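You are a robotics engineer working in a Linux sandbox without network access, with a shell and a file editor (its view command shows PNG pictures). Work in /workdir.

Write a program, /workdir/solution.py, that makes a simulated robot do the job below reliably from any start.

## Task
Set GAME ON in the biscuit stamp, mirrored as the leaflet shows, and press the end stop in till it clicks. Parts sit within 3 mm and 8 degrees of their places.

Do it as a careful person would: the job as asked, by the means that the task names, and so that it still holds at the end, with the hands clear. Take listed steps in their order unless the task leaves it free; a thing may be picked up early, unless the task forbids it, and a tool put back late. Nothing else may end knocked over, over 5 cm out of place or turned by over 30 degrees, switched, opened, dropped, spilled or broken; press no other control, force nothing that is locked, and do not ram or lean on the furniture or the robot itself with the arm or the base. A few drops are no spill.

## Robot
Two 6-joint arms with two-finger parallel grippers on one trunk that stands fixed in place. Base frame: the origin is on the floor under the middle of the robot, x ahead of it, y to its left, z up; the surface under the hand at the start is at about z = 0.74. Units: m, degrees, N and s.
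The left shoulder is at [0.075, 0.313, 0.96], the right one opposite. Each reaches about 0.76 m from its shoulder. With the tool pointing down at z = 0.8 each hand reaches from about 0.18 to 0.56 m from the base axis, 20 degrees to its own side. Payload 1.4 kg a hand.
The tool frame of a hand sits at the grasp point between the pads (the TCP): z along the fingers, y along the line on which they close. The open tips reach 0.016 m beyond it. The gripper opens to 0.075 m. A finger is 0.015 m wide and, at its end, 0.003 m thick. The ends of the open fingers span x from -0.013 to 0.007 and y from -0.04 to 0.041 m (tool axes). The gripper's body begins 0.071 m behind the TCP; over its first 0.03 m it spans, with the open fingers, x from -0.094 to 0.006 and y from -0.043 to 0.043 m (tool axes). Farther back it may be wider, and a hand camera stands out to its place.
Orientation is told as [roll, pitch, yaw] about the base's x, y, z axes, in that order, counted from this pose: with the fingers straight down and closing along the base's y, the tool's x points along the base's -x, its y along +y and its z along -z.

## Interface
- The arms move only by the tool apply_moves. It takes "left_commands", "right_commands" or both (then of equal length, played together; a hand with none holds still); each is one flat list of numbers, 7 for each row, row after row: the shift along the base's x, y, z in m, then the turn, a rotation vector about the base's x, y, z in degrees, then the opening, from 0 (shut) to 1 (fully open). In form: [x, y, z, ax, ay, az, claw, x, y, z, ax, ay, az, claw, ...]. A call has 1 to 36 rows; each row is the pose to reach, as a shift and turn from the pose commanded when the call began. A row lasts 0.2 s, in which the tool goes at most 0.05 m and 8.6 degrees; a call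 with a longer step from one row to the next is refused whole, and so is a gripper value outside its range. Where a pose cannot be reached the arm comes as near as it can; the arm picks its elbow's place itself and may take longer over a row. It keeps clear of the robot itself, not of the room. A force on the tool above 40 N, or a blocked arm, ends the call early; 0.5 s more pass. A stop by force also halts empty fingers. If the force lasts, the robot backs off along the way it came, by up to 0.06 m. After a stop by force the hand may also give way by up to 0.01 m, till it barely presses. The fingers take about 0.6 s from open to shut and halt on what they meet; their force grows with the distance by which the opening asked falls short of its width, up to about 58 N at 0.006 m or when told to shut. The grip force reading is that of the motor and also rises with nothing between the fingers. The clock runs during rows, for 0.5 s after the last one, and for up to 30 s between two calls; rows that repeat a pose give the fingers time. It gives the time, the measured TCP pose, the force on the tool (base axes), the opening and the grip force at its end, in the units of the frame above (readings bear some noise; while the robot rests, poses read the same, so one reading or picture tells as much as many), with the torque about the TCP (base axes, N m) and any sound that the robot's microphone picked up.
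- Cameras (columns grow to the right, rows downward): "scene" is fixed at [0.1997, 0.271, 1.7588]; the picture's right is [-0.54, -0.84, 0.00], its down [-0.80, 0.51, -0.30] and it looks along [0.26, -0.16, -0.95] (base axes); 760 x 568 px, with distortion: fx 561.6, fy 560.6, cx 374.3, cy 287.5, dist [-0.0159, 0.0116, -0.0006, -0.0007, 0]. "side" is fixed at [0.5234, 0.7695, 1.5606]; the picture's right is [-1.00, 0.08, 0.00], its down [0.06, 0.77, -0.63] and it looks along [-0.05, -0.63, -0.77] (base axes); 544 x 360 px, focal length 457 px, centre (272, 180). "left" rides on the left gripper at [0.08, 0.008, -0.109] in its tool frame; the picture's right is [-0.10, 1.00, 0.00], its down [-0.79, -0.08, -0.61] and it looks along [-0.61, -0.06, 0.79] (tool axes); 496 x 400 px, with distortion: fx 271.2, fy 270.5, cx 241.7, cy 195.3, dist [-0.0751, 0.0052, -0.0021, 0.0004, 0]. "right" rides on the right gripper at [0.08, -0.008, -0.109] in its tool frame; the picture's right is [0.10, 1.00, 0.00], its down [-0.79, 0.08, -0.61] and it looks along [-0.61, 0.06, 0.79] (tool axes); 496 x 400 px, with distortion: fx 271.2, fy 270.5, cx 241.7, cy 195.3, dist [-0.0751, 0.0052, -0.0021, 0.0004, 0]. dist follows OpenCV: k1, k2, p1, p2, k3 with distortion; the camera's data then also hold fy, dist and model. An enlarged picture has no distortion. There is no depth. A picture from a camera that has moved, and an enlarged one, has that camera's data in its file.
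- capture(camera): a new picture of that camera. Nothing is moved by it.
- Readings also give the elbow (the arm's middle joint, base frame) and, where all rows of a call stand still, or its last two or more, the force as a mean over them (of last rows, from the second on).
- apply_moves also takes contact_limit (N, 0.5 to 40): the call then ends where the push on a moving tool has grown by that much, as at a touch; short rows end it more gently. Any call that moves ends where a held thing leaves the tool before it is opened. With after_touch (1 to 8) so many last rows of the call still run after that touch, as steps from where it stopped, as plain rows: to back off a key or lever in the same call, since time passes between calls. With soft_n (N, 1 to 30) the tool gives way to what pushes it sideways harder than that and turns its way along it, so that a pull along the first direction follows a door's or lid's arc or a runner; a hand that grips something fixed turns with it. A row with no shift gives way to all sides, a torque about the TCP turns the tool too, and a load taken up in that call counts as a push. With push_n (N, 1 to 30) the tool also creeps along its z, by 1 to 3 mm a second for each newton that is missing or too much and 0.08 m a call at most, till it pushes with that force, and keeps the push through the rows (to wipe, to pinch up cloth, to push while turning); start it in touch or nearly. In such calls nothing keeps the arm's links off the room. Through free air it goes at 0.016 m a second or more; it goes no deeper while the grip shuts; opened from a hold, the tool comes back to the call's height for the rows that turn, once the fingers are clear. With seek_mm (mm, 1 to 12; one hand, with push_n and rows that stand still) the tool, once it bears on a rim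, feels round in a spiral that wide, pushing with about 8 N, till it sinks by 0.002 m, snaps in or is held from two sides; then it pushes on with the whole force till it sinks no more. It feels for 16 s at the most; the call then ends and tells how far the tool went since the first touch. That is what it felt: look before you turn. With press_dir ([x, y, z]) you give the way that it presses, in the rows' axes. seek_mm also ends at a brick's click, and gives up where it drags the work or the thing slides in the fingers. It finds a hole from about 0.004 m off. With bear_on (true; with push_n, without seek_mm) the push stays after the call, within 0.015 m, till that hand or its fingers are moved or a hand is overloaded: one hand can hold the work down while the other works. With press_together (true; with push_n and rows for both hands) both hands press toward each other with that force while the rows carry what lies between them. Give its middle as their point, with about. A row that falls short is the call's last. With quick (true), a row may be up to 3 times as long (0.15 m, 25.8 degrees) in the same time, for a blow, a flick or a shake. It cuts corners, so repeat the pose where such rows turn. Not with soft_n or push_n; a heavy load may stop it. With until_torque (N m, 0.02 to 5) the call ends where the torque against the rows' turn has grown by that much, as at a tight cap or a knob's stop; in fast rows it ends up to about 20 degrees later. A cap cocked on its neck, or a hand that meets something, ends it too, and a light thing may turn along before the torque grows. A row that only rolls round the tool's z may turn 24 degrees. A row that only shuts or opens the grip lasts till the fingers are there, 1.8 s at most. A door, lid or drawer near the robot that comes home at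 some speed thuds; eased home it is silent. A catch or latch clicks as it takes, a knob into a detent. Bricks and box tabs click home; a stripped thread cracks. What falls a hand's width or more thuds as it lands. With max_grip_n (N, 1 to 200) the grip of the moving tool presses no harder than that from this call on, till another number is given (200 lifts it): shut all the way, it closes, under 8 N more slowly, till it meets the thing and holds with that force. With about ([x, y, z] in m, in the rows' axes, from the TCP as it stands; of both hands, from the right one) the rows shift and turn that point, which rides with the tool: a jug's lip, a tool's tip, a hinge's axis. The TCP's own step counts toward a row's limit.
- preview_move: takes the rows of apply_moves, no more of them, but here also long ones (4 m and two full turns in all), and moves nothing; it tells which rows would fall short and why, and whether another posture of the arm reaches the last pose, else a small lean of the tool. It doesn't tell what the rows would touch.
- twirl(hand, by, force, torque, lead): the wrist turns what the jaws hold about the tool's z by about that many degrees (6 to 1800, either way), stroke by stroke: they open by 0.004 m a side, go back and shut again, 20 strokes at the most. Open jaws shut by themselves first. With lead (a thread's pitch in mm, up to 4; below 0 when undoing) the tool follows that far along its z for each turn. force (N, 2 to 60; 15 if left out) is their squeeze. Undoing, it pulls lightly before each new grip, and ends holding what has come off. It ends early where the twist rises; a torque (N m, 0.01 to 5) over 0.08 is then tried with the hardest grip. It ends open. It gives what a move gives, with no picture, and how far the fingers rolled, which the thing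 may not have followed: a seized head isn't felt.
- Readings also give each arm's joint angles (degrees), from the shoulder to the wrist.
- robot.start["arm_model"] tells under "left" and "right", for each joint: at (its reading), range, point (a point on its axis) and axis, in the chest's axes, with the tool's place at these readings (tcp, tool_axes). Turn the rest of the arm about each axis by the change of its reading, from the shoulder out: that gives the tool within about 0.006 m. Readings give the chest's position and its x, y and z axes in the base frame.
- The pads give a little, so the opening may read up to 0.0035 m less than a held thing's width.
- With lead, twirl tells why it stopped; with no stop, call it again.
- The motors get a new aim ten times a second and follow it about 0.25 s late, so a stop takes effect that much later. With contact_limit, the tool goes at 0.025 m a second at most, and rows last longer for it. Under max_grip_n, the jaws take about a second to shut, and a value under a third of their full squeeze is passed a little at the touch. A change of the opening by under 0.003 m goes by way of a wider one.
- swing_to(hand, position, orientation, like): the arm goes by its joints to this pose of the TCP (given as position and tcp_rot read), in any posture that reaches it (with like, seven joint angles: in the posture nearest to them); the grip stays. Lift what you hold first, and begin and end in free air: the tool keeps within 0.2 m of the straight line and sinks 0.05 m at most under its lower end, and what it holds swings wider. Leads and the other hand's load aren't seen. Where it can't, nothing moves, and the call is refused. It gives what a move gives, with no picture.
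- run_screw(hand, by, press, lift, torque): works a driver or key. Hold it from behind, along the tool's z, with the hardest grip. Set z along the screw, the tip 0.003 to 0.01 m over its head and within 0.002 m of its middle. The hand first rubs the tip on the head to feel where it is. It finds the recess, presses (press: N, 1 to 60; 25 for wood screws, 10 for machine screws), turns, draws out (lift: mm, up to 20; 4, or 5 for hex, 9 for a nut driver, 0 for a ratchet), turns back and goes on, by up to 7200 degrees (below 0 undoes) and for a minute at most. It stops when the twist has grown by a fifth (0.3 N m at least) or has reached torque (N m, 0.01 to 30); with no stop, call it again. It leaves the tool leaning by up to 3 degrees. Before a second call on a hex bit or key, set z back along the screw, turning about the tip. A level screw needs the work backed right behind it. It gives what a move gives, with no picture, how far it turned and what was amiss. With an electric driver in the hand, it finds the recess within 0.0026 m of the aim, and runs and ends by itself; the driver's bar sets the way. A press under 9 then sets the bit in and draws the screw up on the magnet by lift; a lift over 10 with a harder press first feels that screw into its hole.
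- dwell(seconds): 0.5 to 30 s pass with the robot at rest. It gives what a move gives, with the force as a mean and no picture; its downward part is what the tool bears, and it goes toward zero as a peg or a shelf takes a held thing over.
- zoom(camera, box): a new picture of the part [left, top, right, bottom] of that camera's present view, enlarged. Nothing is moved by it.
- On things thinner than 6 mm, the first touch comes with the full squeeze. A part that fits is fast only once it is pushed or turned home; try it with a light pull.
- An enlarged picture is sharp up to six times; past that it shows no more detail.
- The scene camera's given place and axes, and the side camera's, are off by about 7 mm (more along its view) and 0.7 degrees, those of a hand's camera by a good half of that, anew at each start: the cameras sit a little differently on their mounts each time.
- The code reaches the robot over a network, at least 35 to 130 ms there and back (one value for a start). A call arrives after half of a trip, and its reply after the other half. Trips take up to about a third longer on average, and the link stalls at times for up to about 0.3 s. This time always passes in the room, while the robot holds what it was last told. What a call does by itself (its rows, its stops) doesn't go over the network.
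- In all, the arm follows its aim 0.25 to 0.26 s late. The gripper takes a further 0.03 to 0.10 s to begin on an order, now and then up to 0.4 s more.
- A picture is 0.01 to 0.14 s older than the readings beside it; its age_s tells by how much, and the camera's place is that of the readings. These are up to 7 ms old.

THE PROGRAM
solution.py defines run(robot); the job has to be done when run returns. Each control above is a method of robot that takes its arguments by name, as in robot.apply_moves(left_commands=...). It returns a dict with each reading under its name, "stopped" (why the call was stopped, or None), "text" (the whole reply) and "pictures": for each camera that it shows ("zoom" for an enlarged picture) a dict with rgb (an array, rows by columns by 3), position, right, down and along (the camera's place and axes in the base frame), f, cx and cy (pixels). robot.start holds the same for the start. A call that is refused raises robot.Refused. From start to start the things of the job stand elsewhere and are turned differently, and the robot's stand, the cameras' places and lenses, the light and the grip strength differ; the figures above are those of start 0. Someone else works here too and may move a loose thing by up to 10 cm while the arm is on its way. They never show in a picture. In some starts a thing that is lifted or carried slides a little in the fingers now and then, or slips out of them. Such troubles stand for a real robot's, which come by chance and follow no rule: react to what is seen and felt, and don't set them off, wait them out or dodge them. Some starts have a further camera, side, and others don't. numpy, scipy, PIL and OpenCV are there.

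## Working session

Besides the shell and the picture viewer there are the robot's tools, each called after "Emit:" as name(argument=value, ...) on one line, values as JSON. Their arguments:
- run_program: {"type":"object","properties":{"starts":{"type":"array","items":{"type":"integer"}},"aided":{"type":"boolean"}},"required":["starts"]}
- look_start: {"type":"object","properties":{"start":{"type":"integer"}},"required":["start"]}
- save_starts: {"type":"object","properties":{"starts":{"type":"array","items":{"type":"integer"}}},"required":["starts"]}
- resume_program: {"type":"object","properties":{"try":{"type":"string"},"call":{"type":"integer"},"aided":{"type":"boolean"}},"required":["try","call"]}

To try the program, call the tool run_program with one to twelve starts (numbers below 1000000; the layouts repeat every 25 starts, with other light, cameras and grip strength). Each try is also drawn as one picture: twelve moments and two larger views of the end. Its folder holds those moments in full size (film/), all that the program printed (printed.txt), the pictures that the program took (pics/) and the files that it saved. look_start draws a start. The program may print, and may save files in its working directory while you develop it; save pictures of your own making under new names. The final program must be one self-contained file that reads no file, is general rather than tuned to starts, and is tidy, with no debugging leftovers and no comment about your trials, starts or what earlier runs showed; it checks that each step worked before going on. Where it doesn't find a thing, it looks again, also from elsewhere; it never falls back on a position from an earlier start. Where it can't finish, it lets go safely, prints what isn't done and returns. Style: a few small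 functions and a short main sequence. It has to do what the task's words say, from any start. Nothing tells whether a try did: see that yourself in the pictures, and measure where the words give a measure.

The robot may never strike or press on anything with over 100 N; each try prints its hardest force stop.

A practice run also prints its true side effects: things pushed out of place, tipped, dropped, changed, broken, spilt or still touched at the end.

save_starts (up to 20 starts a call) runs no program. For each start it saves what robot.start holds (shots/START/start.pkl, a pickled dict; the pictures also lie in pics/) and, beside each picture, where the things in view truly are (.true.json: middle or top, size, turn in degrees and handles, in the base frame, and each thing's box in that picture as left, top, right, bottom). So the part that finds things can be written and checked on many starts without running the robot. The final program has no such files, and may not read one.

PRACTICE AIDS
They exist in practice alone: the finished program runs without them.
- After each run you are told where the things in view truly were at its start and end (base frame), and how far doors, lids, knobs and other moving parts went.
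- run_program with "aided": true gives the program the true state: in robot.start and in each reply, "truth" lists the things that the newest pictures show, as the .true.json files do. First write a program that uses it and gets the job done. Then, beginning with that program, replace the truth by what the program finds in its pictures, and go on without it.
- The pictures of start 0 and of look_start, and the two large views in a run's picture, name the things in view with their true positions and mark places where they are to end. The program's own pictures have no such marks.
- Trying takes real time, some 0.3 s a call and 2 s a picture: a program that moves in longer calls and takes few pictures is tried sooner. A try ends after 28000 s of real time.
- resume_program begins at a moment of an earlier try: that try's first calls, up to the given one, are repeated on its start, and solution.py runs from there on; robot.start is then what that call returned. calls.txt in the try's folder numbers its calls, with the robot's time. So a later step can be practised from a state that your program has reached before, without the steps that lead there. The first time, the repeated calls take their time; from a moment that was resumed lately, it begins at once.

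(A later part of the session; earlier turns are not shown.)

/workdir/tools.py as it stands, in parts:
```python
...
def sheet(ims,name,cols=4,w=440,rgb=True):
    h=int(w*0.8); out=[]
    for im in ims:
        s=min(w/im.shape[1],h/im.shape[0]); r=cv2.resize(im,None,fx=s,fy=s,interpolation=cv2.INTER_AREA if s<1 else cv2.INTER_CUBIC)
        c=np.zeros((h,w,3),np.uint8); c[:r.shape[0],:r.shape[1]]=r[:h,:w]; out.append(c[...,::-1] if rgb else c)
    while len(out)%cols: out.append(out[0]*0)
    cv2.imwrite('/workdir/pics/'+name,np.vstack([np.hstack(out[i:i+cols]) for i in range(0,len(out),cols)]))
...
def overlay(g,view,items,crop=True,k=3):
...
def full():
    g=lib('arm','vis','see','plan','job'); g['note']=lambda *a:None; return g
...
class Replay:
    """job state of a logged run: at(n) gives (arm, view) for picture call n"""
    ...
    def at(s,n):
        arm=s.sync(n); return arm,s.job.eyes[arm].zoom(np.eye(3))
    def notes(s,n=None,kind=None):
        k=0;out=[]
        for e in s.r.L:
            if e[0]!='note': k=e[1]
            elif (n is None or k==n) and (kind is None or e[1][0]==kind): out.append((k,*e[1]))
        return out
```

```bash
cd /workdir && cat src/job.py && cat tools.py && cat lg.py
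```

```text
# ---------------------------------------------------------------- the job

class Job:
    def __init__(self, robot):
        self.arms = [Arm(robot, hand) for hand in ("left", "right")]
        self.eyes = {arm: Camera(robot, arm.hand, arm) for arm in self.arms}
        self.fixed = [Camera(robot, name) for name in ("scene", "side") if name in robot.start["pictures"]]
        self.stamp = self.tile = self.view = self.holder = self.grasp = None
        self.done, self.blocks, self.shifts = [], [], []

    def prepare(self):
        for arm in self.arms:
            for x, y in ((0.32, 0.2), (0.36, 0.26), (0.34, 0.12), (0.3, 0.3)):
                arm.swing((x, y * arm.side, 0.87))
                if self.eyes[arm].calibrate():
                    break
            else:
                raise Setback(f"the {arm.hand} fingertips were not seen")
            arm.park()

    # ------------------------------------------------------------ the table as a whole

    def shift(self, arm, T):
        """How far an arm's own measure of a place lies from the fixed camera's."""
        known = [(round(norm(place - T[:3, 3]), 2) + (who is not arm), shift)
                 for who, place, shift, sure in reversed(self.shifts) if sure or norm(place - T[:3, 3]) < 0.004]
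        return min(known, key=first, default=(0, np.zeros(3)))[1]

    def expected(self, arm, T):
        return pose(T[:3, :3], T[:3, 3] + self.shift(arm, T))

    def confirm(self, arm, T, seen):
        """Compares what a hand's camera sees with what the fixed camera showed."""
        shift = seen[:3, 3] - T[:3, 3]
        sure = norm(shift - self.shift(arm, T)) < 0.025
        self.shifts.append((arm, T[:3, 3], shift, sure))
        if not sure:
            raise Setback("something may have been moved")

    def survey(self, name):
        """Finds the stamp, the part in work and what lies around, with the arms drawn back."""
        for arm in self.arms:
            arm.park()
        for camera in self.fixed:
            camera.capture()
            stamp = find_stamp(camera, self.stamp, self.done)
            if stamp is not None:
                tile = pose() if self.holder else find_tile(camera, name, stamp, self.done)
                if tile is not None:
                    break
        else:
            raise Setback("it or the stamp was not found")
        self.stamp, self.tile, self.view = stamp, tile, camera.wide
        self.blocks = stamp_blocks(stamp, len(self.done)) + loose_blocks(camera.wide, stamp, tile)
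        note("survey", name, stamp, tile, self.blocks)  # dbg

    def strain(self, arm, T, gap):
        return strain(arm, T, gap, self.blocks, self.shift(arm, T))

    def best_bay(self, arm, name, grasp):
        if grasp.skew or grasp.misses > 1 or grasp.endwise and name == "stop":
            return np.inf, None
        return min(((self.strain(arm, T @ grasp.T, grasp.width + 0.008) + 0.3 * grasp.endwise, T)
                    for T in bay_poses(name, self.stamp)), key=first)

    def plan(self, name):
        """The arm, the grasp and where to take the part: to the bay, or to a spot where it is gripped anew."""
        def ranked(cost, skews=(0,)):
            options = [(cost(arm, grasp), arm, grasp) for arm in self.arms for grasp in grasps(name, skews)]
            return sorted((option for option in options if option[0] < np.inf), key=first)

        def holding(arm, grasp, T):
            return self.strain(arm, T @ grasp.T, grasp.opening) + abs(grasp.skew) / (10 * DEG)

        starts = [(0, self.holder, self.grasp)] if self.holder else ranked(lambda *way: holding(*way, self.tile))
        if not starts or starts[0][0] > 6:
            starts = ranked(lambda *way: holding(*way, self.tile), (-45, -30, -15, 0, 15, 30))
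        ends = ranked(lambda arm, grasp: self.best_bay(arm, name, grasp)[0])
        best = (np.inf,)
        for cost, arm, grasp in starts:
            more, T = self.best_bay(arm, name, grasp)
            best = min(best, (cost + more, arm, grasp, T), key=first)
        if starts and ends and best[0] > starts[0][0] + ends[0][0] + 2:
            for spot, yaw in itertools.product(free_spots(self.view), np.arange(0, 360, 20) * DEG):
                T = pose(turn(yaw * Z), spot)
                onward = 2 + min(cost + holding(arm, grasp, T) for cost, arm, grasp in ends[:8])
                for cost, arm, grasp in starts[:8] if onward + starts[0][0] < best[0] else ():
                    best = min(best, (cost + onward + holding(arm, grasp, T), arm, grasp, T), key=first)
        if best[0] == np.inf:
            raise Setback("no way was found to take it to the bay")
        note("plan", name, best[0], best[1].hand, best[2].T, best[2].skew, best[3], over_channel(self.stamp, best[3]))  # dbg
        return best[1:]

    # ------------------------------------------------------------ looking from a hand

    def in_the_way(self, arm, name=None):
        """What hides things from a hand's camera."""
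        return [(finger_shape(arm.gap), arm.T)] + ([(SHAPES[name], arm.T @ inv(self.grasp.T))] if name else [])

    def see_tile(self, arm, name, T, radius):
        view = self.eyes[arm].zoom(apply(T, CUBE * (radius + 0.02, radius + 0.02, 0.014) + 0.01 * Z))
        _, T = search(view, SHAPES[name], T, radius, np.arange(-12, 13, 4) * DEG * (radius > 0.02), 0.7 * MM)
        others = self.in_the_way(arm)
        T, share, _ = fit(view, SHAPES[name], T, FIRST_DOUBT if radius > 0.02 else NEXT_DOUBT, others, (5, 3, 2, 1.2, 0.8, 0.6))
        note("see_tile", name, share, T, inv(arm.T) @ T)  # dbg
        if share < 0.5:
            raise Setback("it is not where it was seen")
        return T

    def stamp_view(self, arm, stamp, x, radius):
        around = CUBE * (0.05 + radius, 0.03 + radius, 0.012) + (min(x, 0.055), 0, 0.025)
        return self.eyes[arm].zoom(np.vstack([apply(stamp, around), apply(arm.T, CUBE * 0.018 + 0.025 * Z)]))

    def see_stamp(self, arm, view, T, radius, name, x=None):
        """The stamp's pose, with a part in the hand or at x in the channel. A first look searches within radius."""
        if radius:
            _, T = search(view, SHAPES["stamp"], T, radius, np.arange(-8, 9, 2) * DEG, 1.5 * MM)
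        prior, tiles = T, {other: slot(other) for other in self.done} | ({} if x is None else {name: x})
        for reaches in ((8, 6, 4, 3), (2, 1.2, 0.8, 0.6)):
            others = [(SHAPES[other], in_stamp(T, at)) for other, at in tiles.items()]
            others += self.in_the_way(arm, name if x is None else None)
            T, share, _ = fit(view, SHAPES["stamp"], T, FIRST_DOUBT if radius else NEXT_DOUBT, others, reaches, prior)
        note("see_stamp", share, T)  # dbg
        if share < 0.55:
            raise Setback("the stamp is not where it was seen")
        return T

    def see_held(self, arm, view, name, behind=()):
        """Measures how the part sits in the fingers."""
        axes = np.kron(np.eye(2), arm.T[:3, :3])
        doubt = axes @ np.diag(np.square([0.003, 0.0007, 0.002, 1 * DEG, 4 * DEG, 1 * DEG])) @ axes.T
        others = self.in_the_way(arm) + list(behind)
        T, share, _ = fit(view, SHAPES[name], arm.T @ inv(self.grasp.T), doubt, others, (5, 4, 3, 2, 1.2, 0.8, 0.6))
        note("see_held", name, share, inv(arm.T) @ T)  # dbg
        if share < 0.45:
            raise Setback("it has moved in the fingers")
        self.grasp.T = inv(T) @ arm.T

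    # ------------------------------------------------------------ the steps

    def pick(self, arm, name, grasp):
        T = self.expected(arm, self.tile)
        arm.line(raised(T @ grasp.T, HOVER), stride=0.03, opening=grasp.opening / arm.SPAN)
        T = self.see_tile(arm, name, T, 0.04)
        self.confirm(arm, self.tile, T)
        arm.line(raised(T @ grasp.T, 0.02))
        for _ in range(3):
            T = self.see_tile(arm, name, T, 0.01)
            miss = difference(T @ grasp.T, arm.T)
            if norm(miss[:2]) < 0.003 and norm(miss[3:]) < 3 * DEG:
                break
            arm.settle(raised(T @ grasp.T, 0.017), 1.5 * MM, 3 * MM, 1.5 * DEG, tries=3)
        arm.settle(raised(T @ grasp.T, 0.008), 2 * MM, 2 * MM, 2 * DEG, tries=2)
        arm.settle(T @ grasp.T, 2 * MM, 1.2 * MM, 2 * DEG, tries=5)
        at = inv(T) @ arm.T
        note("closing", inv(at), inv(grasp.T))  # dbg
        arm.grip(0, max_grip_n=15)
        note("gap", arm.gap / MM, grasp.width / MM)  # dbg
        if not -0.002 < arm.gap - grasp.width < (0.013 if grasp.skew else 0.0006):
            raise Setback("it was not gripped squarely")
        across = grasp.T[:3, 1]
        grasp.T[:3, 3] = at[:3, 3] - across * (across @ at[:3, 3])
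        self.holder, self.grasp = arm, grasp
        arm.line(raised(arm.T, HOVER), stride=0.015)

    def let_go(self, arm):
        arm.grip(arm.gap + 0.009)
        self.holder = None
        arm.line(raised(arm.T, HOVER), stride=0.015)

    def set_down(self, arm, T):
        T = self.expected(arm, T) @ self.grasp.T
        arm.line(raised(T, HOVER))
        arm.line(raised(T, 0.012))
        arm.line(raised(T, -0.001), stride=0.003)
        self.let_go(arm)

    def insert(self, arm, name, target):
        """Lowers the held part into the bay, steering it by the hand's camera."""
        bay, stamp = inv(self.stamp) @ target, self.expected(arm, target) @ inv(target) @ self.stamp
        goal = lambda height: stamp @ raised(bay, height) @ self.grasp.T

        def look(radius=0.0):
            view = self.stamp_view(arm, stamp, 0.07, radius)
            seen = self.see_stamp(arm, view, stamp, radius, name)
            self.see_held(arm, view, name, [(SHAPES["stamp"], seen)])
            miss = difference(inv(seen) @ arm.T @ inv(self.grasp.T), bay)
            note("miss", miss / ([MM] * 3 + [DEG] * 3))  # dbg
            return seen, miss

        self.grasp.misses += 1
        arm.line(goal(0.048))
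        stamp, miss = look(0.035)
        self.confirm(arm, target, stamp @ bay)
        for _ in range(3):
            if self.strain(arm, target @ self.grasp.T, arm.gap + 0.008) == np.inf:
                break
            arm.line(goal(0.019))
            for _ in range(5):
                stamp, miss = look()
                if np.all(np.abs(miss[:3]) < (0.0015, 0.0012, 0.0125)) and norm(miss[3:]) < 3 * DEG:
                    break
                arm.settle(goal(0.0105), 0.9 * MM, 1.5 * MM, 1.5 * DEG, tries=4)
            for height in (0.006, 0.003, 0):
                arm.settle(goal(height), 1 * MM, 1.2 * MM, 2 * DEG, tries=2)
            stamp, miss = look()
            if np.all(np.abs(miss[:3]) < (0.004, 0.0018, 0.003)) and norm(miss[3:]) < 9 * DEG:
                return self.let_go(arm)
        self.grasp.misses += 1
        raise Setback("it did not go into the bay")

    def slide(self, name):
        """Pushes a tile along the channel to its place, with the shut fingertips."""
        begin, end = apply(inv(self.stamp), self.tile[:3, 3])[0], slot(name)
        options = []
        for arm in self.arms:
            for R in leanings(arm, in_stamp(self.stamp, (begin + end) / 2)[:3, 3]):
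                offset, slope = pusher(R, self.stamp)
                cost = sum(self.strain(arm, push_pose(R, offset, self.stamp, x), 0) for x in (begin + 0.014, end + 0.008))
                options.append((cost + 2 * (slope / (25 * DEG)) ** 2, arm, R))
        cost, arm, R = min(options, key=first)
        note("slide", name, cost, arm.hand, R, begin, pusher(R, self.stamp)[1] / DEG)  # dbg
        if cost == np.inf:
            raise Setback("no way was found to slide it")
        goal = lambda x, height=0.0: raised(push_pose(R, pusher(R, stamp)[0], stamp, x + 0.01), height)
        look = lambda x: self.see_stamp(arm, self.stamp_view(arm, stamp, x, 0), stamp, 0, name, x)
        stamp = self.come_over(arm, name, begin, push_pose(R, pusher(R, self.stamp)[0], self.stamp, begin + 0.015))
        arm.line(goal(begin + 0.005, 0.018))
        stamp = look(begin)
        arm.settle(goal(begin + 0.005, 0.014), 1.5 * MM, 3 * MM, 2 * DEG, tries=3)
        arm.settle(goal(begin + 0.005, 0.007), 2 * MM, 2 * MM, 2 * DEG, tries=2)
        arm.settle(goal(begin + 0.005), 2 * MM, 1.2 * MM, 2 * DEG, tries=4)
        for x in np.linspace(begin, end + 0.006, int((begin - end) / 0.035) + 2)[1:]:
            arm.line(goal(x), stride=0.005)
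            note("pushed", difference(arm.T, goal(x)) / ([MM] * 3 + [DEG] * 3), arm.force)  # dbg
            stamp = look(min(x, begin))
        arm.line(goal(end - 0.001), stride=0.004)
        for _ in range(3):
            if difference(goal(end), arm.T)[:3] @ stamp[:3, 0] > -0.3 * MM:
                break
            arm.settle(goal(end - 0.001), 0.6 * MM, 2 * MM, 3 * DEG, tries=1)
        note("pushed home", difference(arm.T, goal(end))[:3] @ stamp[:3, :3] / MM, arm.force)  # dbg
        arm.line(goal(end + 0.005), goal(end + 0.005, HOVER), stride=0.01)

    def come_over(self, arm, name, x, T):
        """Brings the shut fingers high over a pose at the stamp, and gives the stamp as seen from there."""
        place = in_stamp(self.stamp, x)
        shift = pose(p=self.shift(arm, place))
        arm.line(raised(shift @ T, 0.045), stride=0.03, opening=0)
        stamp = self.see_stamp(arm, self.stamp_view(arm, shift @ self.stamp, x, 0.035), shift @ self.stamp, 0.035, name, x)
        self.confirm(arm, place, in_stamp(stamp, x))
        return stamp

    def press(self, name):
        """Presses the end stop down with the shut fingertips, till it clicks."""
        x = slot(name)
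        cost, arm, R = min(((self.strain(arm, press_pose(R, self.stamp), 0) + abs(R[2, 1]), arm, R)
                            for arm in self.arms for R in leanings(arm, self.tile[:3, 3])), key=first)
        note("press", cost, arm.hand, R)  # dbg
        if cost == np.inf:
            raise Setback("no way was found to press it")
        stamp = self.come_over(arm, name, x, press_pose(R, self.stamp))
        arm.line(raised(press_pose(R, stamp), 0.015))
        for height in (0.007, 0.004):
            stamp = self.see_stamp(arm, self.stamp_view(arm, stamp, x, 0), stamp, 0, name, x)
            arm.settle(raised(press_pose(R, stamp), height), 1.5 * MM, 1.5 * MM, 2 * DEG, tries=3)
        for force in (5, 10, 18, 28):
            if not self.clicked():
                arm.press(force)
        if not self.clicked():
            raise Setback("it did not click")

    def clicked(self):
        return any(arm.heard & {"snap", "click"} for arm in self.arms)

    def advance(self, name):
        """Looks how a part stands and takes the next step with it. Tells whether it is home."""
        self.survey(name)
        off = difference(inv(self.stamp) @ self.tile, in_stamp(pose(), slot(name)))
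        note("off", name, off / ([MM] * 3 + [DEG] * 3))  # dbg
        if self.holder or not in_channel(name, self.stamp, self.tile):
            arm, grasp, target = self.plan(name)
            if not self.holder:
                self.pick(arm, name, grasp)
            arm.heard.clear()
            self.insert(arm, name, target) if over_channel(self.stamp, target) else self.set_down(arm, target)
        elif name == "stop" and not self.clicked():
            self.press(name)
        elif name != "stop" and off[0] > 0.0015:
            self.slide(name)
        else:
            return True
        return False

    def recover(self):
        """After a setback, opens a hand that has lost or missed its part."""
        if self.holder and self.holder.gap < 0.012:
            self.holder = None
        for arm in self.arms:
            if arm is not self.holder and arm.opening == 0 and arm.gap > 0.005:
                arm.grip(arm.gap + 0.01)

    def set_part(self, name):
        for _ in range(14):
            try:
                if self.advance(name):
                    self.done.append(name)
                    return True
            except Setback as setback:
                print(f"{name}: {setback}")
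                note("SETBACK", name, str(setback))  # dbg
                self.recover()
        return False


def run(robot):
    job = Job(robot)
    job.prepare()
    for name in ORDER:
        if not job.set_part(name):
            print("Not done:", ", ".join(ORDER[len(job.done):]))
            break
import cv2, numpy as np, pickle
def br(im): return np.clip(im.astype(float)*(235/np.percentile(im,99.7)),0,255).astype(np.uint8)
def sheet(ims,name,cols=4,w=440,rgb=True):
    h=int(w*0.8); out=[]
    for im in ims:
        s=min(w/im.shape[1],h/im.shape[0]); r=cv2.resize(im,None,fx=s,fy=s,interpolation=cv2.INTER_AREA if s<1 else cv2.INTER_CUBIC)
        c=np.zeros((h,w,3),np.uint8); c[:r.shape[0],:r.shape[1]]=r[:h,:w]; out.append(c[...,::-1] if rgb else c)
    while len(out)%cols: out.append(out[0]*0)
    cv2.imwrite('/workdir/pics/'+name,np.vstack([np.hstack(out[i:i+cols]) for i in range(0,len(out),cols)]))
def lib(*names):
    g={}
    exec(compile(''.join(open(f'/workdir/src/{n}.py').read() for n in names),'lib','exec'),g)
    return g
NAMES={'purple letter tile':'N','blue letter tile':'O','blank tile':'blank','green letter tile':'E','pink letter tile':'M','orange letter tile':'A','red letter tile':'G','end stop':'stop','biscuit stamp':'stamp'}
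def overlay(g,view,items,crop=True,k=3):
    im=cv2.resize(br(view.rgb),None,fx=k,fy=k,interpolation=cv2.INTER_CUBIC); allp=[]
    for parts,T,others in items:
        P,ac,inner,_=g['visible_edges'](view,parts,T,others)
        if not len(P): continue
        uv=(view.project(g['apply'](T,P))+.5)*k-.5; allp.append(uv)
        for (u,v),i in zip(uv,inner): cv2.circle(im,(int(round(u)),int(round(v))),2,(255,0,0) if i else (0,255,255),-1)
    if crop and allp:
        a=np.vstack(allp); lo=np.maximum(a.min(0)-40,0).astype(int); hi=(a.max(0)+40).astype(int); im=im[lo[1]:hi[1],lo[0]:hi[0]]
    return im
np.set_printoptions(precision=2,suppress=True,linewidth=220)
import json,glob,os
def picture(run,n,cam=None):
    f=sorted(glob.glob(f'/workdir/runs/{run}/pics/{n:03d}_{cam or "*"}.png'))[0]
    p=json.load(open(f[:-4]+'.json')); p['rgb']=cv2.imread(f)[...,::-1].copy(); return p
def log(run): return pickle.load(open(glob.glob(f'/workdir/runs/{run}')[0]+'/log.pkl','rb'))
def full():
    g=lib('arm','vis','see','plan','job'); g['note']=lambda *a:None; return g
_logs={}
def picture(run,n,cam=None):
    d=glob.glob(f'/workdir/runs/{run}')[0]
    if n==0: f=f'{d}/pics/000_{cam}.png'
    else:
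        if d not in _logs: _logs[d]=[e[1] for e in log(run) if e[0] in('zoom','capture')]
        fs=sorted((x for x in glob.glob(d+'/pics/*.png') if '/000_' not in x),key=lambda x:int(os.path.basename(x).split('_')[0]))
        f=fs[_logs[d].index(n)]
    p=json.load(open(f[:-4]+'.json')); p['rgb']=cv2.imread(f)[...,::-1].copy(); return p
def sub(f,a,b):
    f='/workdir/src/'+f+'.py'; s=open(f).read(); assert s.count(a)==1,(f,a,s.count(a)); open(f,'w').write(s.replace(a,b))
class Fake:
    def __init__(s,run):
        s.run=run; s.L=log(run); s.start=dict(s.L[0][3]); s.start['pictures']={c:picture(run,0,c) for c in s.start['pictures']}
    def zoom(s,**k): return {'pictures':{'zoom':picture(s.run,s.n)}}
    def capture(s,camera): return {'pictures':{camera:picture(s.run,s.n)}}
class Replay:
    """job state of a logged run: at(n) gives (arm, view) for picture call n"""
    def __init__(s,g,run):
        s.g=g; s.r=Fake(run); s.job=g['Job'](s.r); n=0
        for e in s.r.L:
            if e[0]=='zoom': n=e[1]
            if e[0]=='note' and e[1][0]=='calibrate' and e[1][2]>0.7:
                arm=s.sync(n); s.job.eyes[arm].calibrate()
    def sync(s,n):
        last=[e for e in s.r.L if e[0] in('apply_moves','swing_to','dwell') and e[1]<n][-1]
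        for a in s.job.arms: a.read(last[3])
        s.r.n=n; cam=[e for e in s.r.L if e[0] in('zoom','capture') and e[1]==n][0][2]['camera']
        return {a.hand:a for a in s.job.arms}.get(cam)
    def at(s,n):
        arm=s.sync(n); return arm,s.job.eyes[arm].zoom(np.eye(3))
    def notes(s,n=None,kind=None):
        k=0;out=[]
        for e in s.r.L:
            if e[0]!='note': k=e[1]
            elif (n is None or k==n) and (kind is None or e[1][0]==kind): out.append((k,*e[1]))
        return out
from tools import *
import sys,glob
g=lib('arm'); MM,DEG=g['MM'],g['DEG']
def fmt(v):
    if isinstance(v,np.ndarray) and v.shape==(4,4):
        R=v[:3,:3]; return '<%.1f %.1f %.1f|%.1f %.1f %.1f>'%(*v[:3,3]*1000,np.arctan2(R[2,1],R[2,2])/DEG,-np.arcsin(R[2,0])/DEG,np.arctan2(R[1,0],R[0,0])/DEG)
    if isinstance(v,np.ndarray) and v.shape==(3,3): return 'R(tilt %.0f)'%(np.arccos(min(1,-v[2,2]))/DEG)
    if isinstance(v,np.ndarray): return '['+' '.join('%.1f'%x for x in v.ravel())+']'
    if isinstance(v,(float,np.floating)): return '%.2f'%v
    if isinstance(v,list): return '['+' '.join(fmt(x) for x in v)+']' if len(v)<5 and not any(isinstance(x,tuple) for x in v) else '[%d]'%len(v)
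    return str(v)
if __name__=='__main__':
    L=pickle.load(open(glob.glob(f'runs/{sys.argv[1]}')[0]+'/log.pkl','rb'))
    lo,hi=(int(sys.argv[2]),int(sys.argv[3])) if len(sys.argv)>3 else (0,1e9)
    only=[a for a in sys.argv[2:] if not a.isdigit()]
    n=0;last=-1
    for e in L:
        if e[0]!='note':
            n=e[1]
            if lo<=n<=hi and e[0] in('apply_moves','swing_to','dwell') and ('moves' in only or e[3].get('stopped') or 'heard' in e[3]):
                r=e[3]; h='left' if 'left_commands' in e[2] or e[2].get('hand')=='left' else 'right'; c=e[2].get(h+'_commands',[0]*7)
                print(f"   {n} {h[0]} t={r['t']:.0f} rows={len(c)//7} cmd={fmt(np.array(c[-7:-4])*1000)} p={fmt(np.array(r[h+'_position'])*1000)} F={fmt(np.array(r[h+'_contact_force']))} gap={r[h+'_finger_gap']*1000:.1f}",r.get('stopped') or '',r.get('heard',''))
        elif lo<=n<=hi and e[1][0]!='aim' and (not [o for o in only if o!='moves'] or e[1][0] in only): print(n,*[fmt(v) for v in e[1]])
```

```bash
cd /workdir && ls runs && ls runs/010_start25 | head && python3 lg.py 010_start25 | sed -n 1,400p | grep -n "blank" | head -70
```

```text
002_start0
003_start11
003_start2
003_start3
004_start0
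005_start1
006_start2
007_start1
007_start10
007_start11
007_start4
007_start7
007_start9
008_start1
008_start4
009_start10
009_start7
010_start25
010_start26
010_start30
010_start32
calls.txt
film
film.png
log.pkl
pics
printed.txt
solution.py
88:131 tile scene blank 0.83 0.80 <608.0 435.5 739.8|0.3 -0.1 48.8>
89:131 survey blank <543.0 84.2 740.0|-0.0 -0.1 -96.2> <608.0 435.5 739.8|0.3 -0.1 48.8> [15]
90:131 off blank [-322.3 26.7 -16.3 0.4 0.4 145.0]
91:131 plan blank 9.91 left <-8.4 0.0 24.1|180.0 50.0 180.0> 0.00 <535.4 14.4 758.2|-0.0 -0.1 -96.2> True
92:134 see_tile blank 0.98 <625.0 426.9 739.9|-1.6 -0.1 48.3> <50.6 0.2 58.5|177.9 -49.8 -179.4>
93:136 see_tile blank 0.65 <622.2 429.8 740.7|-1.6 -0.4 48.5> <24.0 0.9 33.1|178.8 -49.1 -179.8>
97:143 see_held blank 0.83 <14.6 -0.2 23.2|179.9 -50.3 -179.9>
100:145 see_held blank 0.73 <14.3 -0.1 24.1|179.9 -49.6 -179.8>
103:148 see_held blank 0.73 <14.3 -0.1 24.0|179.9 -49.2 -179.8>
106:153 see_held blank 0.43 <16.5 0.1 24.1|-179.2 -53.3 179.3>
107:153 SETBACK blank it has moved in the fingers
109:157 survey blank <543.0 84.2 740.0|-0.0 -0.2 -96.2> <0.0 0.0 0.0|0.0 -0.0 0.0> [16]
110:157 off blank [174.4 -530.6 -757.5 0.1 0.1 96.2]
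111:157 plan blank 4.69 left <-8.9 0.1 26.5|-179.9 49.2 -179.8> 0.00 <535.4 14.3 758.2|-0.0 -0.2 -96.2> True
113:160 see_held blank 0.89 <14.6 -0.1 25.4|179.9 -47.9 -179.8>
116:162 see_held blank 0.82 <14.3 -0.1 26.0|179.9 -46.5 -179.7>
119:167 see_held blank 0.54 <17.1 -0.1 24.2|-179.9 -36.2 -179.7>
122:172 see_held blank 0.79 <15.2 -0.1 25.4|179.8 -43.0 -179.8>
125:176 see_held blank 0.71 <14.0 -0.1 26.4|-180.0 -46.0 -179.9>
128:181 see_held blank 0.53 <17.2 0.1 26.8|-178.9 -52.1 179.1>
131:189 SETBACK blank the stamp is not where it was seen
133:193 survey blank <541.4 84.5 740.0|0.0 -0.2 -97.0> <0.0 0.0 0.0|0.0 -0.0 0.0> [16]
134:193 off blank [181.9 -527.2 -757.3 0.1 0.1 97.0]
135:193 plan blank 7.99 left <-10.6 0.2 30.0|-179.4 52.1 179.9> 0.00 <350.0 0.0 740.0|0.0 -0.0 0.0> False
137:204 tile scene blank 0.71 0.63 <352.9 -1.8 741.8|0.0 0.2 -0.5>
138:204 survey blank <541.5 84.5 740.0|0.0 -0.2 -97.0> <352.9 -1.8 741.8|0.0 0.2 -0.5> [15]
139:204 off blank [142.7 -176.6 -15.5 -0.0 0.3 96.5]
140:204 plan blank 2.87 left <0.0 4.6 26.9|180.0 30.0 90.0> 0.00 <532.9 14.8 758.2|-0.0 0.2 83.0> True
141:207 see_tile blank 0.00 <399.9 -8.1 740.3|0.0 0.2 -12.5> <45.4 38.2 68.1|-150.6 -5.8 100.7>
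142:207 SETBACK blank it is not where it was seen
144:212 tile scene blank 0.69 0.75 <404.6 81.8 741.3|0.1 0.1 0.8>
145:212 survey blank <541.5 84.6 740.0|0.0 -0.2 -97.0> <404.6 81.8 741.3|0.1 0.1 0.8> [15]
146:212 off blank [53.5 -135.5 -15.7 0.1 0.3 97.8]
147:212 plan blank 2.98 left <0.0 4.4 26.2|180.0 30.0 90.0> 0.00 <532.9 14.8 758.2|-0.0 0.2 83.0> True
148:215 see_tile blank 0.98 <413.7 63.1 740.2|-1.1 0.3 0.2> <34.2 0.4 73.8|-151.3 -0.4 90.6>
149:217 see_tile blank 0.87 <415.1 66.8 740.5|-1.5 0.1 0.9> <21.4 1.8 40.5|-150.7 0.6 89.4>
150:219 see_tile blank 0.87 <415.2 66.6 740.6|-1.8 0.5 0.9> <18.4 0.2 41.3|-150.5 0.3 89.8>
154:226 see_held blank 0.86 <9.3 0.0 25.4|-150.1 0.3 90.3>
157:228 see_held blank 0.85 <9.7 0.1 24.7|-150.3 0.5 90.7>
160:232 see_held blank 0.77 <9.7 0.0 24.7|-150.3 0.7 90.9>
163:238 see_held blank 0.70 <7.5 0.0 25.9|-136.8 0.5 90.8>
166:240 SETBACK blank the stamp is not where it was seen
168:244 survey blank <502.5 99.2 740.0|0.0 -0.2 -93.7> <0.0 0.0 0.0|0.0 -0.0 0.0> [16]
169:244 off blank [162.4 -495.3 -757.3 0.2 0.2 93.7]
170:244 plan blank 3.02 left <0.3 12.2 24.0|-178.8 43.2 91.1> 0.00 <498.0 29.1 758.3|-0.0 0.2 86.3> True
172:247 see_held blank 0.70 <10.0 -0.1 25.3|-146.8 0.6 90.7>
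175:249 see_held blank 0.86 <10.1 -0.2 24.5|-149.6 0.1 90.0>
178:252 see_held blank 0.80 <10.1 -0.2 24.5|-149.6 -0.0 89.8>
181:258 see_held blank 0.64 <9.8 -0.2 24.8|-148.4 0.0 90.0>
184:260 see_held blank 0.65 <9.9 -0.2 24.7|-148.6 -0.0 89.9>
187:264 see_held blank 0.82 <10.1 -0.2 24.5|-149.5 -0.1 89.8>
190:269 see_held blank 0.55 <11.9 -0.2 22.4|-157.1 -0.1 89.9>
193:273 see_held blank 0.81 <10.3 -0.2 24.1|-149.4 -0.2 89.8>
196:276 see_held blank 0.70 <10.2 -0.2 24.4|-148.0 -0.2 89.9>
199:284 see_held blank 0.68 <9.2 -0.3 24.5|-139.2 -0.1 89.8>
202:286 see_held blank 0.62 <9.5 -0.2 24.0|-139.6 -0.2 89.9>
205:290 see_held blank 0.83 <10.6 -0.2 23.7|-146.7 -0.2 89.9>
208:293 see_held blank 0.81 <10.5 -0.2 23.8|-147.0 -0.2 89.8>
211:296 see_held blank 0.78 <10.5 -0.2 23.8|-147.1 -0.2 89.8>
214:302 see_held blank 0.54 <10.4 -0.2 24.0|-146.9 -0.2 89.8>
217:309 tile scene blank 0.60 0.68 <467.4 31.8 757.0|-0.1 0.1 166.3>
218:309 survey blank <482.3 103.3 740.0|-0.1 0.2 -103.8> <467.4 31.8 757.0|-0.1 0.1 166.3> [13]
219:309 off blank [106.9 2.6 0.2 0.2 0.1 -89.9]
220:309 plan blank 2.21 left <2.8 -0.0 27.1|180.0 20.0 -0.0> 0.00 <465.5 35.0 757.8|0.1 -0.2 76.2> True
221:312 see_tile blank 0.52 <463.5 21.6 770.9|0.2 0.1 167.2> <35.5 3.7 63.6|179.8 20.1 -0.9>
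222:314 see_tile blank 0.57 <470.1 22.8 765.7|0.5 -0.0 167.3> <7.8 1.4 49.6|-179.4 19.9 -0.1>
223:317 see_tile blank 0.57 <471.8 24.8 762.8|0.7 0.0 167.4> <11.3 2.1 43.8|-180.0 20.4 -0.0>
226:323 SETBACK blank it was not gripped squarely
228:329 tile scene blank 0.62 0.69 <467.9 33.7 757.0|-0.1 0.2 167.1>
229:329 survey blank <482.3 103.3 740.0|-0.1 0.2 -103.8> <467.9 33.7 757.0|-0.1 0.2 167.1> [14]
```

```bash
cd /workdir && python3 lg.py 010_start25 140 310 see_stamp see_held miss SETBACK moves | cut -c1-170 | head -150
```

```text
   140 l t=351 rows=7 cmd=[12.6 -2.2 88.0] p=[617.1 421.4 816.3] F=[-1.6 0.2 -2.3] gap=21.4  
   141 l t=359 rows=36 cmd=[-67.2 -344.5 -14.0] p=[560.7 84.7 830.4] F=[-7.0 1.8 0.3] gap=21.2  
   142 l t=362 rows=13 cmd=[-14.1 -75.2 2.8] p=[545.8 8.4 833.3] F=[-8.3 3.0 -0.3] gap=21.2  
143 see_stamp 0.85 <550.9 67.9 742.6|0.3 -2.3 -96.5>
143 see_held blank 0.83 <14.6 -0.2 23.2|179.9 -50.3 -179.9>
143 miss [0.2 2.2 43.7 -0.0 3.1 0.8]
   144 l t=367 rows=5 cmd=[-1.2 8.1 -33.9] p=[544.2 10.1 806.7] F=[1.9 0.0 0.8] gap=21.2  
145 see_stamp 0.61 <550.7 52.6 743.3|1.0 -2.4 -96.3>
145 see_held blank 0.73 <14.3 -0.1 24.1|179.9 -49.6 -179.8>
145 miss [-15.3 -1.1 17.2 -0.4 -0.8 -0.6]
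   146 l t=371 rows=4 cmd=[-2.0 -17.0 -8.7] p=[541.6 -6.7 801.1] F=[-0.8 0.5 1.4] gap=21.2  
   147 l t=372 rows=3 cmd=[1.8 0.7 -0.6] p=[543.2 -5.9 800.6] F=[-0.7 1.6 2.0] gap=21.2  
148 see_stamp 0.81 <551.0 69.4 742.3|0.8 -2.1 -96.5>
148 see_held blank 0.73 <14.3 -0.1 24.0|179.9 -49.2 -179.8>
148 miss [16.7 1.7 11.0 0.3 -0.6 0.2]
   149 l t=376 rows=4 cmd=[-3.7 19.1 0.9] p=[542.6 14.1 795.8] F=[-5.5 0.6 1.5] gap=21.2  
   150 l t=377 rows=3 cmd=[4.6 -4.9 3.5] p=[545.3 10.2 798.2] F=[-0.1 0.0 0.9] gap=21.2  
   151 l t=378 rows=3 cmd=[-4.3 1.1 -0.6] p=[544.1 9.6 797.8] F=[-2.9 -0.1 0.0] gap=21.2  
   152 l t=379 rows=3 cmd=[9.1 2.6 23.1] p=[543.3 10.9 798.7] F=[5.2 -1.4 -1.0] gap=21.2  
153 see_stamp 0.69 <556.0 102.1 743.6|1.0 -1.8 -96.3>
153 see_held blank 0.43 <16.5 0.1 24.1|-179.2 -53.3 179.3>
153 SETBACK blank it has moved in the fingers
   154 l t=389 rows=36 cmd=[-171.2 157.1 72.2] p=[378.6 165.8 879.3] F=[3.2 -1.1 -1.0] gap=21.2  
   155 l t=395 rows=27 cmd=[-168.2 152.6 42.8] p=[213.5 322.1 927.8] F=[2.0 0.8 0.9] gap=21.2  
   158 l t=411 rows=36 cmd=[222.6 -208.8 -58.4] p=[427.7 120.0 868.4] F=[-4.5 2.0 -0.6] gap=21.2  
   159 l t=417 rows=28 cmd=[111.5 -109.8 -34.3] p=[545.5 10.0 839.5] F=[-8.4 3.1 -0.7] gap=21.2  
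160 see_stamp 0.86 <551.1 67.9 742.6|0.5 -2.4 -96.6>
160 see_held blank 0.89 <14.6 -0.1 25.4|179.9 -47.9 -179.8>
160 miss [0.4 1.8 48.4 -0.1 1.0 0.8]
   161 l t=421 rows=5 cmd=[-1.2 7.5 -39.6] p=[542.7 11.1 805.4] F=[0.2 0.3 1.2] gap=21.2  
162 see_stamp 0.93 <552.4 71.2 742.4|0.6 -2.3 -96.2>
162 see_held blank 0.82 <14.3 -0.1 26.0|179.9 -46.5 -179.7>
162 miss [2.6 -3.1 14.4 -0.8 -1.1 -0.5]
   163 l t=425 rows=3 cmd=[2.8 7.2 -7.7] p=[542.8 14.3 798.9] F=[1.8 -0.9 2.5] gap=21.2  
   164 l t=426 rows=3 cmd=[-0.1 -5.6 3.9] p=[545.9 13.0 799.8] F=[0.6 -0.4 0.7] gap=21.2  
   165 l t=427 rows=3 cmd=[-0.3 -0.5 0.4] p=[545.9 12.7 799.4] F=[2.1 -0.1 1.2] gap=21.2  
   166 l t=428 rows=3 cmd=[-0.1 -0.1 1.5] p=[544.5 10.9 800.4] F=[-4.3 0.5 1.2] gap=21.2  
167 see_stamp 0.93 <552.3 71.8 742.4|1.0 -2.3 -96.2>
167 see_held blank 0.54 <17.1 -0.1 24.2|-179.9 -36.2 -179.7>
167 miss [-0.1 -0.8 8.7 -0.6 -11.8 -0.1]
   168 l t=432 rows=6 cmd=[1.8 -7.3 25.1] p=[544.0 6.3 803.7] F=[5.5 -1.8 -0.5] gap=21.2  
   169 l t=434 rows=3 cmd=[-2.0 -5.1 2.4] p=[543.8 5.8 803.9] F=[4.4 -2.4 -1.3] gap=21.2  
   170 l t=435 rows=3 cmd=[-0.1 -0.4 0.2] p=[543.9 5.7 804.0] F=[4.8 -1.4 -1.6] gap=21.2  
   171 l t=436 rows=3 cmd=[-0.1 -0.4 0.2] p=[543.4 4.7 804.6] F=[3.2 -1.2 -0.7] gap=21.2  
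172 see_stamp 0.88 <550.7 67.8 743.3|1.1 -2.4 -96.9>
172 see_held blank 0.79 <15.2 -0.1 25.4|179.8 -43.0 -179.8>
172 miss [-0.9 2.8 11.1 2.6 5.8 1.5]
   173 l t=439 rows=4 cmd=[-3.9 9.7 -23.0] p=[542.9 9.6 807.7] F=[-4.8 1.2 1.3] gap=21.2  
   174 l t=440 rows=3 cmd=[3.1 -4.1 -3.3] p=[541.8 6.4 803.6] F=[-3.9 0.8 1.2] gap=21.2  
   175 l t=442 rows=3 cmd=[2.8 4.3 -2.8] p=[543.1 6.5 803.0] F=[-1.3 0.2 0.0] gap=21.2  
176 see_stamp 0.90 <551.6 71.4 742.0|0.9 -2.2 -96.6>
176 see_held blank 0.71 <14.0 -0.1 26.4|-180.0 -46.0 -179.9>
176 miss [5.9 0.3 11.8 0.9 1.4 0.1]
   177 l t=445 rows=3 cmd=[-4.5 4.2 0.2] p=[543.1 11.4 800.2] F=[-5.4 0.7 0.8] gap=21.2  
   178 l t=446 rows=3 cmd=[1.0 1.6 0.9] p=[543.1 13.7 800.5] F=[-3.7 0.4 0.7] gap=21.2  
   179 l t=447 rows=3 cmd=[3.5 -1.6 1.0] p=[542.9 13.5 800.5] F=[-5.1 1.4 1.1] gap=21.2  
   180 l t=448 rows=3 cmd=[-0.2 0.0 -0.0] p=[542.8 13.5 800.5] F=[-4.6 1.2 1.4] gap=21.2  
181 see_stamp 0.91 <551.4 71.4 742.5|1.2 -2.3 -96.6>
181 see_held blank 0.53 <17.2 0.1 26.8|-178.9 -52.1 179.1>
181 miss [-1.9 -1.1 6.7 -0.5 5.6 0.7]
   182 l t=452 rows=4 cmd=[0.8 2.0 3.5] p=[545.2 15.4 804.8] F=[-3.4 1.0 1.2] gap=21.2  
   183 l t=453 rows=3 cmd=[-1.2 -0.8 -1.5] p=[543.9 14.7 802.1] F=[-6.8 1.9 1.2] gap=21.2  
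   184 l t=454 rows=3 cmd=[0.9 -0.3 -3.1] p=[543.1 14.7 799.0] F=[-5.5 0.4 0.0] gap=21.2  
   185 l t=456 rows=3 cmd=[-0.3 0.1 -3.4] p=[544.5 14.3 797.4] F=[-2.8 0.1 1.1] gap=21.2  
   186 l t=457 rows=3 cmd=[-0.5 0.2 -1.5] p=[544.7 14.1 797.3] F=[-3.4 1.5 1.8] gap=21.2  
   187 l t=458 rows=3 cmd=[-0.9 0.4 -4.3] p=[543.0 14.9 790.8] F=[-8.6 0.8 0.8] gap=21.2  
   188 l t=459 rows=3 cmd=[0.2 -0.6 1.9] p=[544.0 13.2 792.1] F=[0.2 0.3 1.4] gap=21.2  
189 see_stamp 0.27 <550.7 69.1 743.1|1.1 -4.1 -97.0>
189 SETBACK blank the stamp is not where it was seen
   190 l t=469 rows=36 cmd=[-160.0 151.2 96.8] p=[385.4 161.6 876.4] F=[3.8 -0.8 -0.7] gap=21.2  
   191 l t=475 rows=28 cmd=[-174.8 157.2 45.3] p=[214.8 322.1 928.8] F=[2.4 0.8 0.5] gap=21.2  
   194 l t=491 rows=36 cmd=[122.5 -284.1 -84.0] p=[324.4 46.1 839.7] F=[-1.0 4.3 0.8] gap=21.2  
   195 l t=494 rows=12 cmd=[22.5 -59.1 -19.1] p=[349.3 -13.9 822.1] F=[-1.0 4.8 1.4] gap=21.2  
   196 l t=495 rows=5 cmd=[-6.9 8.4 -49.3] p=[348.2 -15.3 780.0] F=[0.8 -0.4 1.1] gap=21.2  
   197 l t=497 rows=7 cmd=[-2.7 -5.7 -14.7] p=[348.8 -18.4 769.7] F=[0.3 0.1 2.7] gap=21.2  
   198 l t=499 rows=2 cmd=[0.0 0.0 0.0] p=[348.5 -17.7 767.2] F=[-0.2 0.3 2.6] gap=30.0  
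   199 l t=501 rows=7 cmd=[9.2 -5.7 74.3] p=[350.3 -17.0 821.3] F=[0.3 0.8 -2.8] gap=30.0  
   200 l t=508 rows=36 cmd=[-114.0 270.5 72.6] p=[246.1 246.5 907.2] F=[2.1 -1.7 1.1] gap=30.0  
   201 l t=511 rows=10 cmd=[-25.7 73.9 22.0] p=[211.1 322.3 923.0] F=[-1.2 -1.5 -2.0] gap=30.0  
   205 l t=527 rows=36 cmd=[116.3 -261.8 -82.3] p=[324.0 67.2 845.8] F=[-3.3 2.3 -0.9] gap=33.9  
   206 l t=530 rows=13 cmd=[34.8 -80.9 -25.1] p=[362.3 -13.3 822.2] F=[-3.6 4.0 0.4] gap=33.9  
207 SETBACK blank it is not where it was seen
   208 l t=539 rows=36 cmd=[-116.2 259.1 80.9] p=[253.0 234.6 902.4] F=[2.5 -0.4 0.6] gap=33.9  
   209 l t=542 rows=12 cmd=[-34.8 87.9 30.2] p=[211.2 320.7 925.4] F=[0.9 -1.0 -2.4] gap=33.9  
   213 l t=558 rows=36 cmd=[145.0 -186.5 -79.6] p=[352.8 145.4 852.3] F=[-4.2 1.7 -0.3] gap=33.9  
   214 l t=562 rows=17 cmd=[54.8 -73.8 -33.0] p=[413.6 70.2 821.3] F=[-4.1 2.6 0.8] gap=33.9  
   216 l t=564 rows=5 cmd=[-1.4 5.3 -40.2] p=[413.6 69.1 786.3] F=[-0.4 -0.8 1.4] gap=33.9  
   218 l t=566 rows=3 cmd=[1.6 2.9 -1.9] p=[415.5 72.3 785.4] F=[-0.9 0.5 1.6] gap=33.9  
   220 l t=568 rows=3 cmd=[-0.3 -0.2 -10.0] p=[417.1 71.4 775.4] F=[0.0 -0.7 0.6] gap=33.9  
   221 l t=569 rows=3 cmd=[-1.7 0.8 -8.0] p=[413.5 72.9 765.7] F=[-0.4 -0.8 1.6] gap=33.9  
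   222 l t=570 rows=3 cmd=[2.2 -1.0 1.2] p=[416.1 71.8 766.6] F=[0.2 -0.1 0.9] gap=33.9  
   223 l t=572 rows=2 cmd=[0.0 0.0 0.0] p=[416.2 71.6 766.6] F=[-0.4 -0.3 2.6] gap=19.4  
   224 l t=574 rows=7 cmd=[8.5 -4.0 73.4] p=[414.9 72.8 817.4] F=[0.0 0.3 -2.6] gap=19.4  
   225 l t=581 rows=31 cmd=[114.3 -70.1 1.3] p=[536.9 0.7 842.5] F=[-7.0 6.0 -0.7] gap=19.4  
226 see_stamp 0.79 <551.2 67.1 739.4|0.9 -2.3 -97.3>
226 see_held blank 0.86 <9.3 0.0 25.4|-150.1 0.3 90.3>
226 miss [0.7 0.1 55.7 -0.7 2.2 0.1]
   227 l t=586 rows=6 cmd=[-1.4 4.5 -42.8] p=[537.0 0.8 808.3] F=[-0.1 -1.0 1.8] gap=19.4  
228 see_stamp 0.90 <552.1 70.7 739.6|0.8 -2.3 -97.1>
228 see_held blank 0.85 <9.7 0.1 24.7|-150.3 0.5 90.7>
228 miss [3.9 -1.7 21.5 0.1 0.2 -0.2]
   229 l t=589 rows=3 cmd=[1.8 3.5 -11.1] p=[538.1 3.7 796.0] F=[0.1 -0.3 1.3] gap=19.4  
   230 l t=590 rows=3 cmd=[3.0 3.3 0.6] p=[539.6 3.2 796.2] F=[0.6 0.1 1.5] gap=19.4  
   231 l t=592 rows=3 cmd=[0.1 1.1 -0.0] p=[539.8 3.9 795.9] F=[0.1 -0.1 1.3] gap=19.4  
232 see_stamp 0.95 <552.5 71.8 739.9|1.0 -2.1 -97.0>
232 see_held blank 0.77 <9.7 0.0 24.7|-150.3 0.7 90.9>
232 miss [0.8 0.3 9.2 -0.1 0.5 -0.3]
   233 l t=595 rows=3 cmd=[-0.5 0.2 -3.1] p=[539.9 5.3 791.6] F=[1.5 -2.2 1.1] gap=19.4  
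   234 l t=596 rows=3 cmd=[-0.6 -0.2 -1.7] p=[540.0 5.2 791.2] F=[-2.5 1.1 1.3] gap=19.4  
   235 l t=598 rows=3 cmd=[-2.1 -2.8 -1.8] p=[539.9 5.1 791.1] F=[0.6 -0.7 2.0] gap=19.4  
   236 l t=599 rows=3 cmd=[-0.3 -0.4 -4.4] p=[540.2 3.7 787.2] F=[0.2 -0.4 1.7] gap=19.4  
   237 l t=600 rows=3 cmd=[0.1 0.6 -0.0] p=[539.7 4.4 785.3] F=[-2.5 1.3 2.3] gap=19.4  
238 see_stamp 0.87 <551.7 71.6 739.5|1.1 -2.2 -97.3>
238 see_held blank 0.70 <7.5 0.0 25.9|-136.8 0.5 90.8>
238 miss [-0.3 3.6 -1.1 -14.0 0.4 0.1]
   239 l t=605 rows=13 cmd=[-5.8 -3.4 40.8] p=[523.7 7.9 791.5] F=[4.2 -3.0 -2.5] gap=19.4  
240 see_stamp 0.52 <556.1 64.4 736.0|-1.5 -3.2 -102.6>
240 SETBACK blank the stamp is not where it was seen
   241 l t=615 rows=36 cmd=[-224.3 218.5 90.5] p=[312.1 223.8 901.3] F=[2.5 -1.5 -0.6] gap=19.4  
   242 l t=619 rows=15 cmd=[-91.3 97.8 33.2] p=[215.2 322.9 929.4] F=[0.9 -0.2 -1.5] gap=19.4  
   245 l t=633 rows=36 cmd=[227.8 -247.3 -85.1] p=[434.4 79.8 848.7] F=[-2.8 3.3 -0.4] gap=19.4  
   246 l t=636 rows=11 cmd=[54.0 -67.2 -21.7] p=[493.3 15.6 830.8] F=[-3.5 3.4 1.6] gap=19.4  
247 see_stamp 0.83 <513.4 80.9 739.9|0.8 -2.4 -94.2>
247 see_held blank 0.70 <10.0 -0.1 25.3|-146.8 0.6 90.7>
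247 miss [-0.8 -4.6 44.7 8.7 2.7 0.7]
   248 l t=642 rows=8 cmd=[5.9 9.2 -28.5] p=[500.9 15.4 806.0] F=[-4.7 3.4 0.3] gap=19.4  
249 see_stamp 0.87 <513.4 84.8 739.7|0.5 -2.4 -93.7>
249 see_held blank 0.86 <10.1 -0.2 24.5|-149.6 0.1 90.0>
249 miss [3.2 -2.3 19.4 3.0 -1.1 -0.1]
   250 l t=645 rows=4 cmd=[3.1 3.3 -8.6] p=[504.1 18.3 798.1] F=[-5.2 3.5 0.8] gap=19.4  
   251 l t=646 rows=3 cmd=[-0.1 -1.1 0.0] p=[504.5 17.9 798.2] F=[-3.4 3.0 0.8] gap=19.4  
252 see_stamp 0.95 <513.2 85.7 739.7|0.6 -2.3 -93.5>
252 see_held blank 0.80 <10.1 -0.2 24.5|-149.6 -0.0 89.8>
252 miss [0.5 -0.4 11.5 -0.2 -0.5 0.3]
   253 l t=650 rows=3 cmd=[5.1 -2.3 -3.7] p=[504.6 18.2 792.1] F=[-5.4 2.9 1.0] gap=19.4  
   254 l t=651 rows=3 cmd=[0.3 -0.2 -2.4] p=[506.0 17.5 790.6] F=[-5.1 3.4 1.4] gap=19.4  
   255 l t=652 rows=3 cmd=[-7.7 4.2 -3.0] p=[505.7 17.5 790.5] F=[-3.4 2.4 -0.3] gap=19.4  
   256 l t=654 rows=3 cmd=[-1.1 0.4 -3.6] p=[505.8 17.2 790.2] F=[-5.0 2.7 0.4] gap=19.4  
   257 l t=655 rows=3 cmd=[-1.0 0.7 -3.4] p=[505.7 17.2 789.8] F=[-2.5 1.8 1.7] gap=19.4  
258 see_stamp 0.89 <513.1 85.6 739.0|0.6 -2.3 -93.8>
258 see_held blank 0.64 <9.8 -0.2 24.8|-148.4 0.0 90.0>
258 miss [0.7 1.4 3.7 -1.8 -0.2 0.6]
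   259 l t=658 rows=5 cmd=[4.5 -4.0 37.8] p=[498.8 20.9 794.5] F=[5.1 -4.5 -2.4] gap=19.4  
260 see_stamp 0.87 <509.2 84.4 745.1|1.2 -4.1 -95.9>
260 see_held blank 0.65 <9.9 -0.2 24.7|-148.6 -0.0 89.9>
260 miss [-3.8 0.8 0.4 -1.8 2.3 2.3]
   261 l t=662 rows=4 cmd=[-5.3 -5.1 9.8] p=[497.9 18.6 809.0] F=[4.6 -2.3 -1.4] gap=19.4  
   262 l t=663 rows=3 cmd=[-7.2 5.0 -28.8] p=[497.3 18.2 807.0] F=[-0.3 0.3 1.7] gap=19.4  
   263 l t=664 rows=3 cmd=[-0.7 0.8 -2.5] p=[497.2 18.7 805.6] F=[0.1 -0.7 1.6] gap=19.4  
264 see_stamp 0.92 <505.7 84.2 739.7|0.8 -2.4 -97.6>
```

```bash
cd /workdir && cat > v1.py <<'EOF'
from tools import *
import sys
g=full(); run=sys.argv[1]; R=Replay(g,run); ims=[]
for n in map(int,sys.argv[2:]):
    arm,view=R.at(n); items=[]
    fing=(g['finger_shape'](arm.gap),arm.T)
    held=[(g['SHAPES'][x[2]],arm.T@x[4]) for x in R.notes(n,'see_held')]
    st=[(g['SHAPES']['stamp'],x[3]) for x in R.notes(n,'see_stamp')]
    tl=[(g['SHAPES'][x[2]],x[4]) for x in R.notes(n,'see_tile')]
    for p,T in held+tl: items.append((p,T,[fing]+st))
    for p,T in st: items.append((p,T,[fing]+held))
    im=overlay(g,view,items,crop=False,k=2); cv2.putText(im,str(n),(10,40),0,1.3,(255,255,0),3); ims.append(im)
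sheet(ims,'a.png',3 if len(ims)>4 else 2,660 if len(ims)>4 else 900)
EOF
python3 v1.py 010_start25 143 145 148 153 167 189
```

```text
(no output)
```

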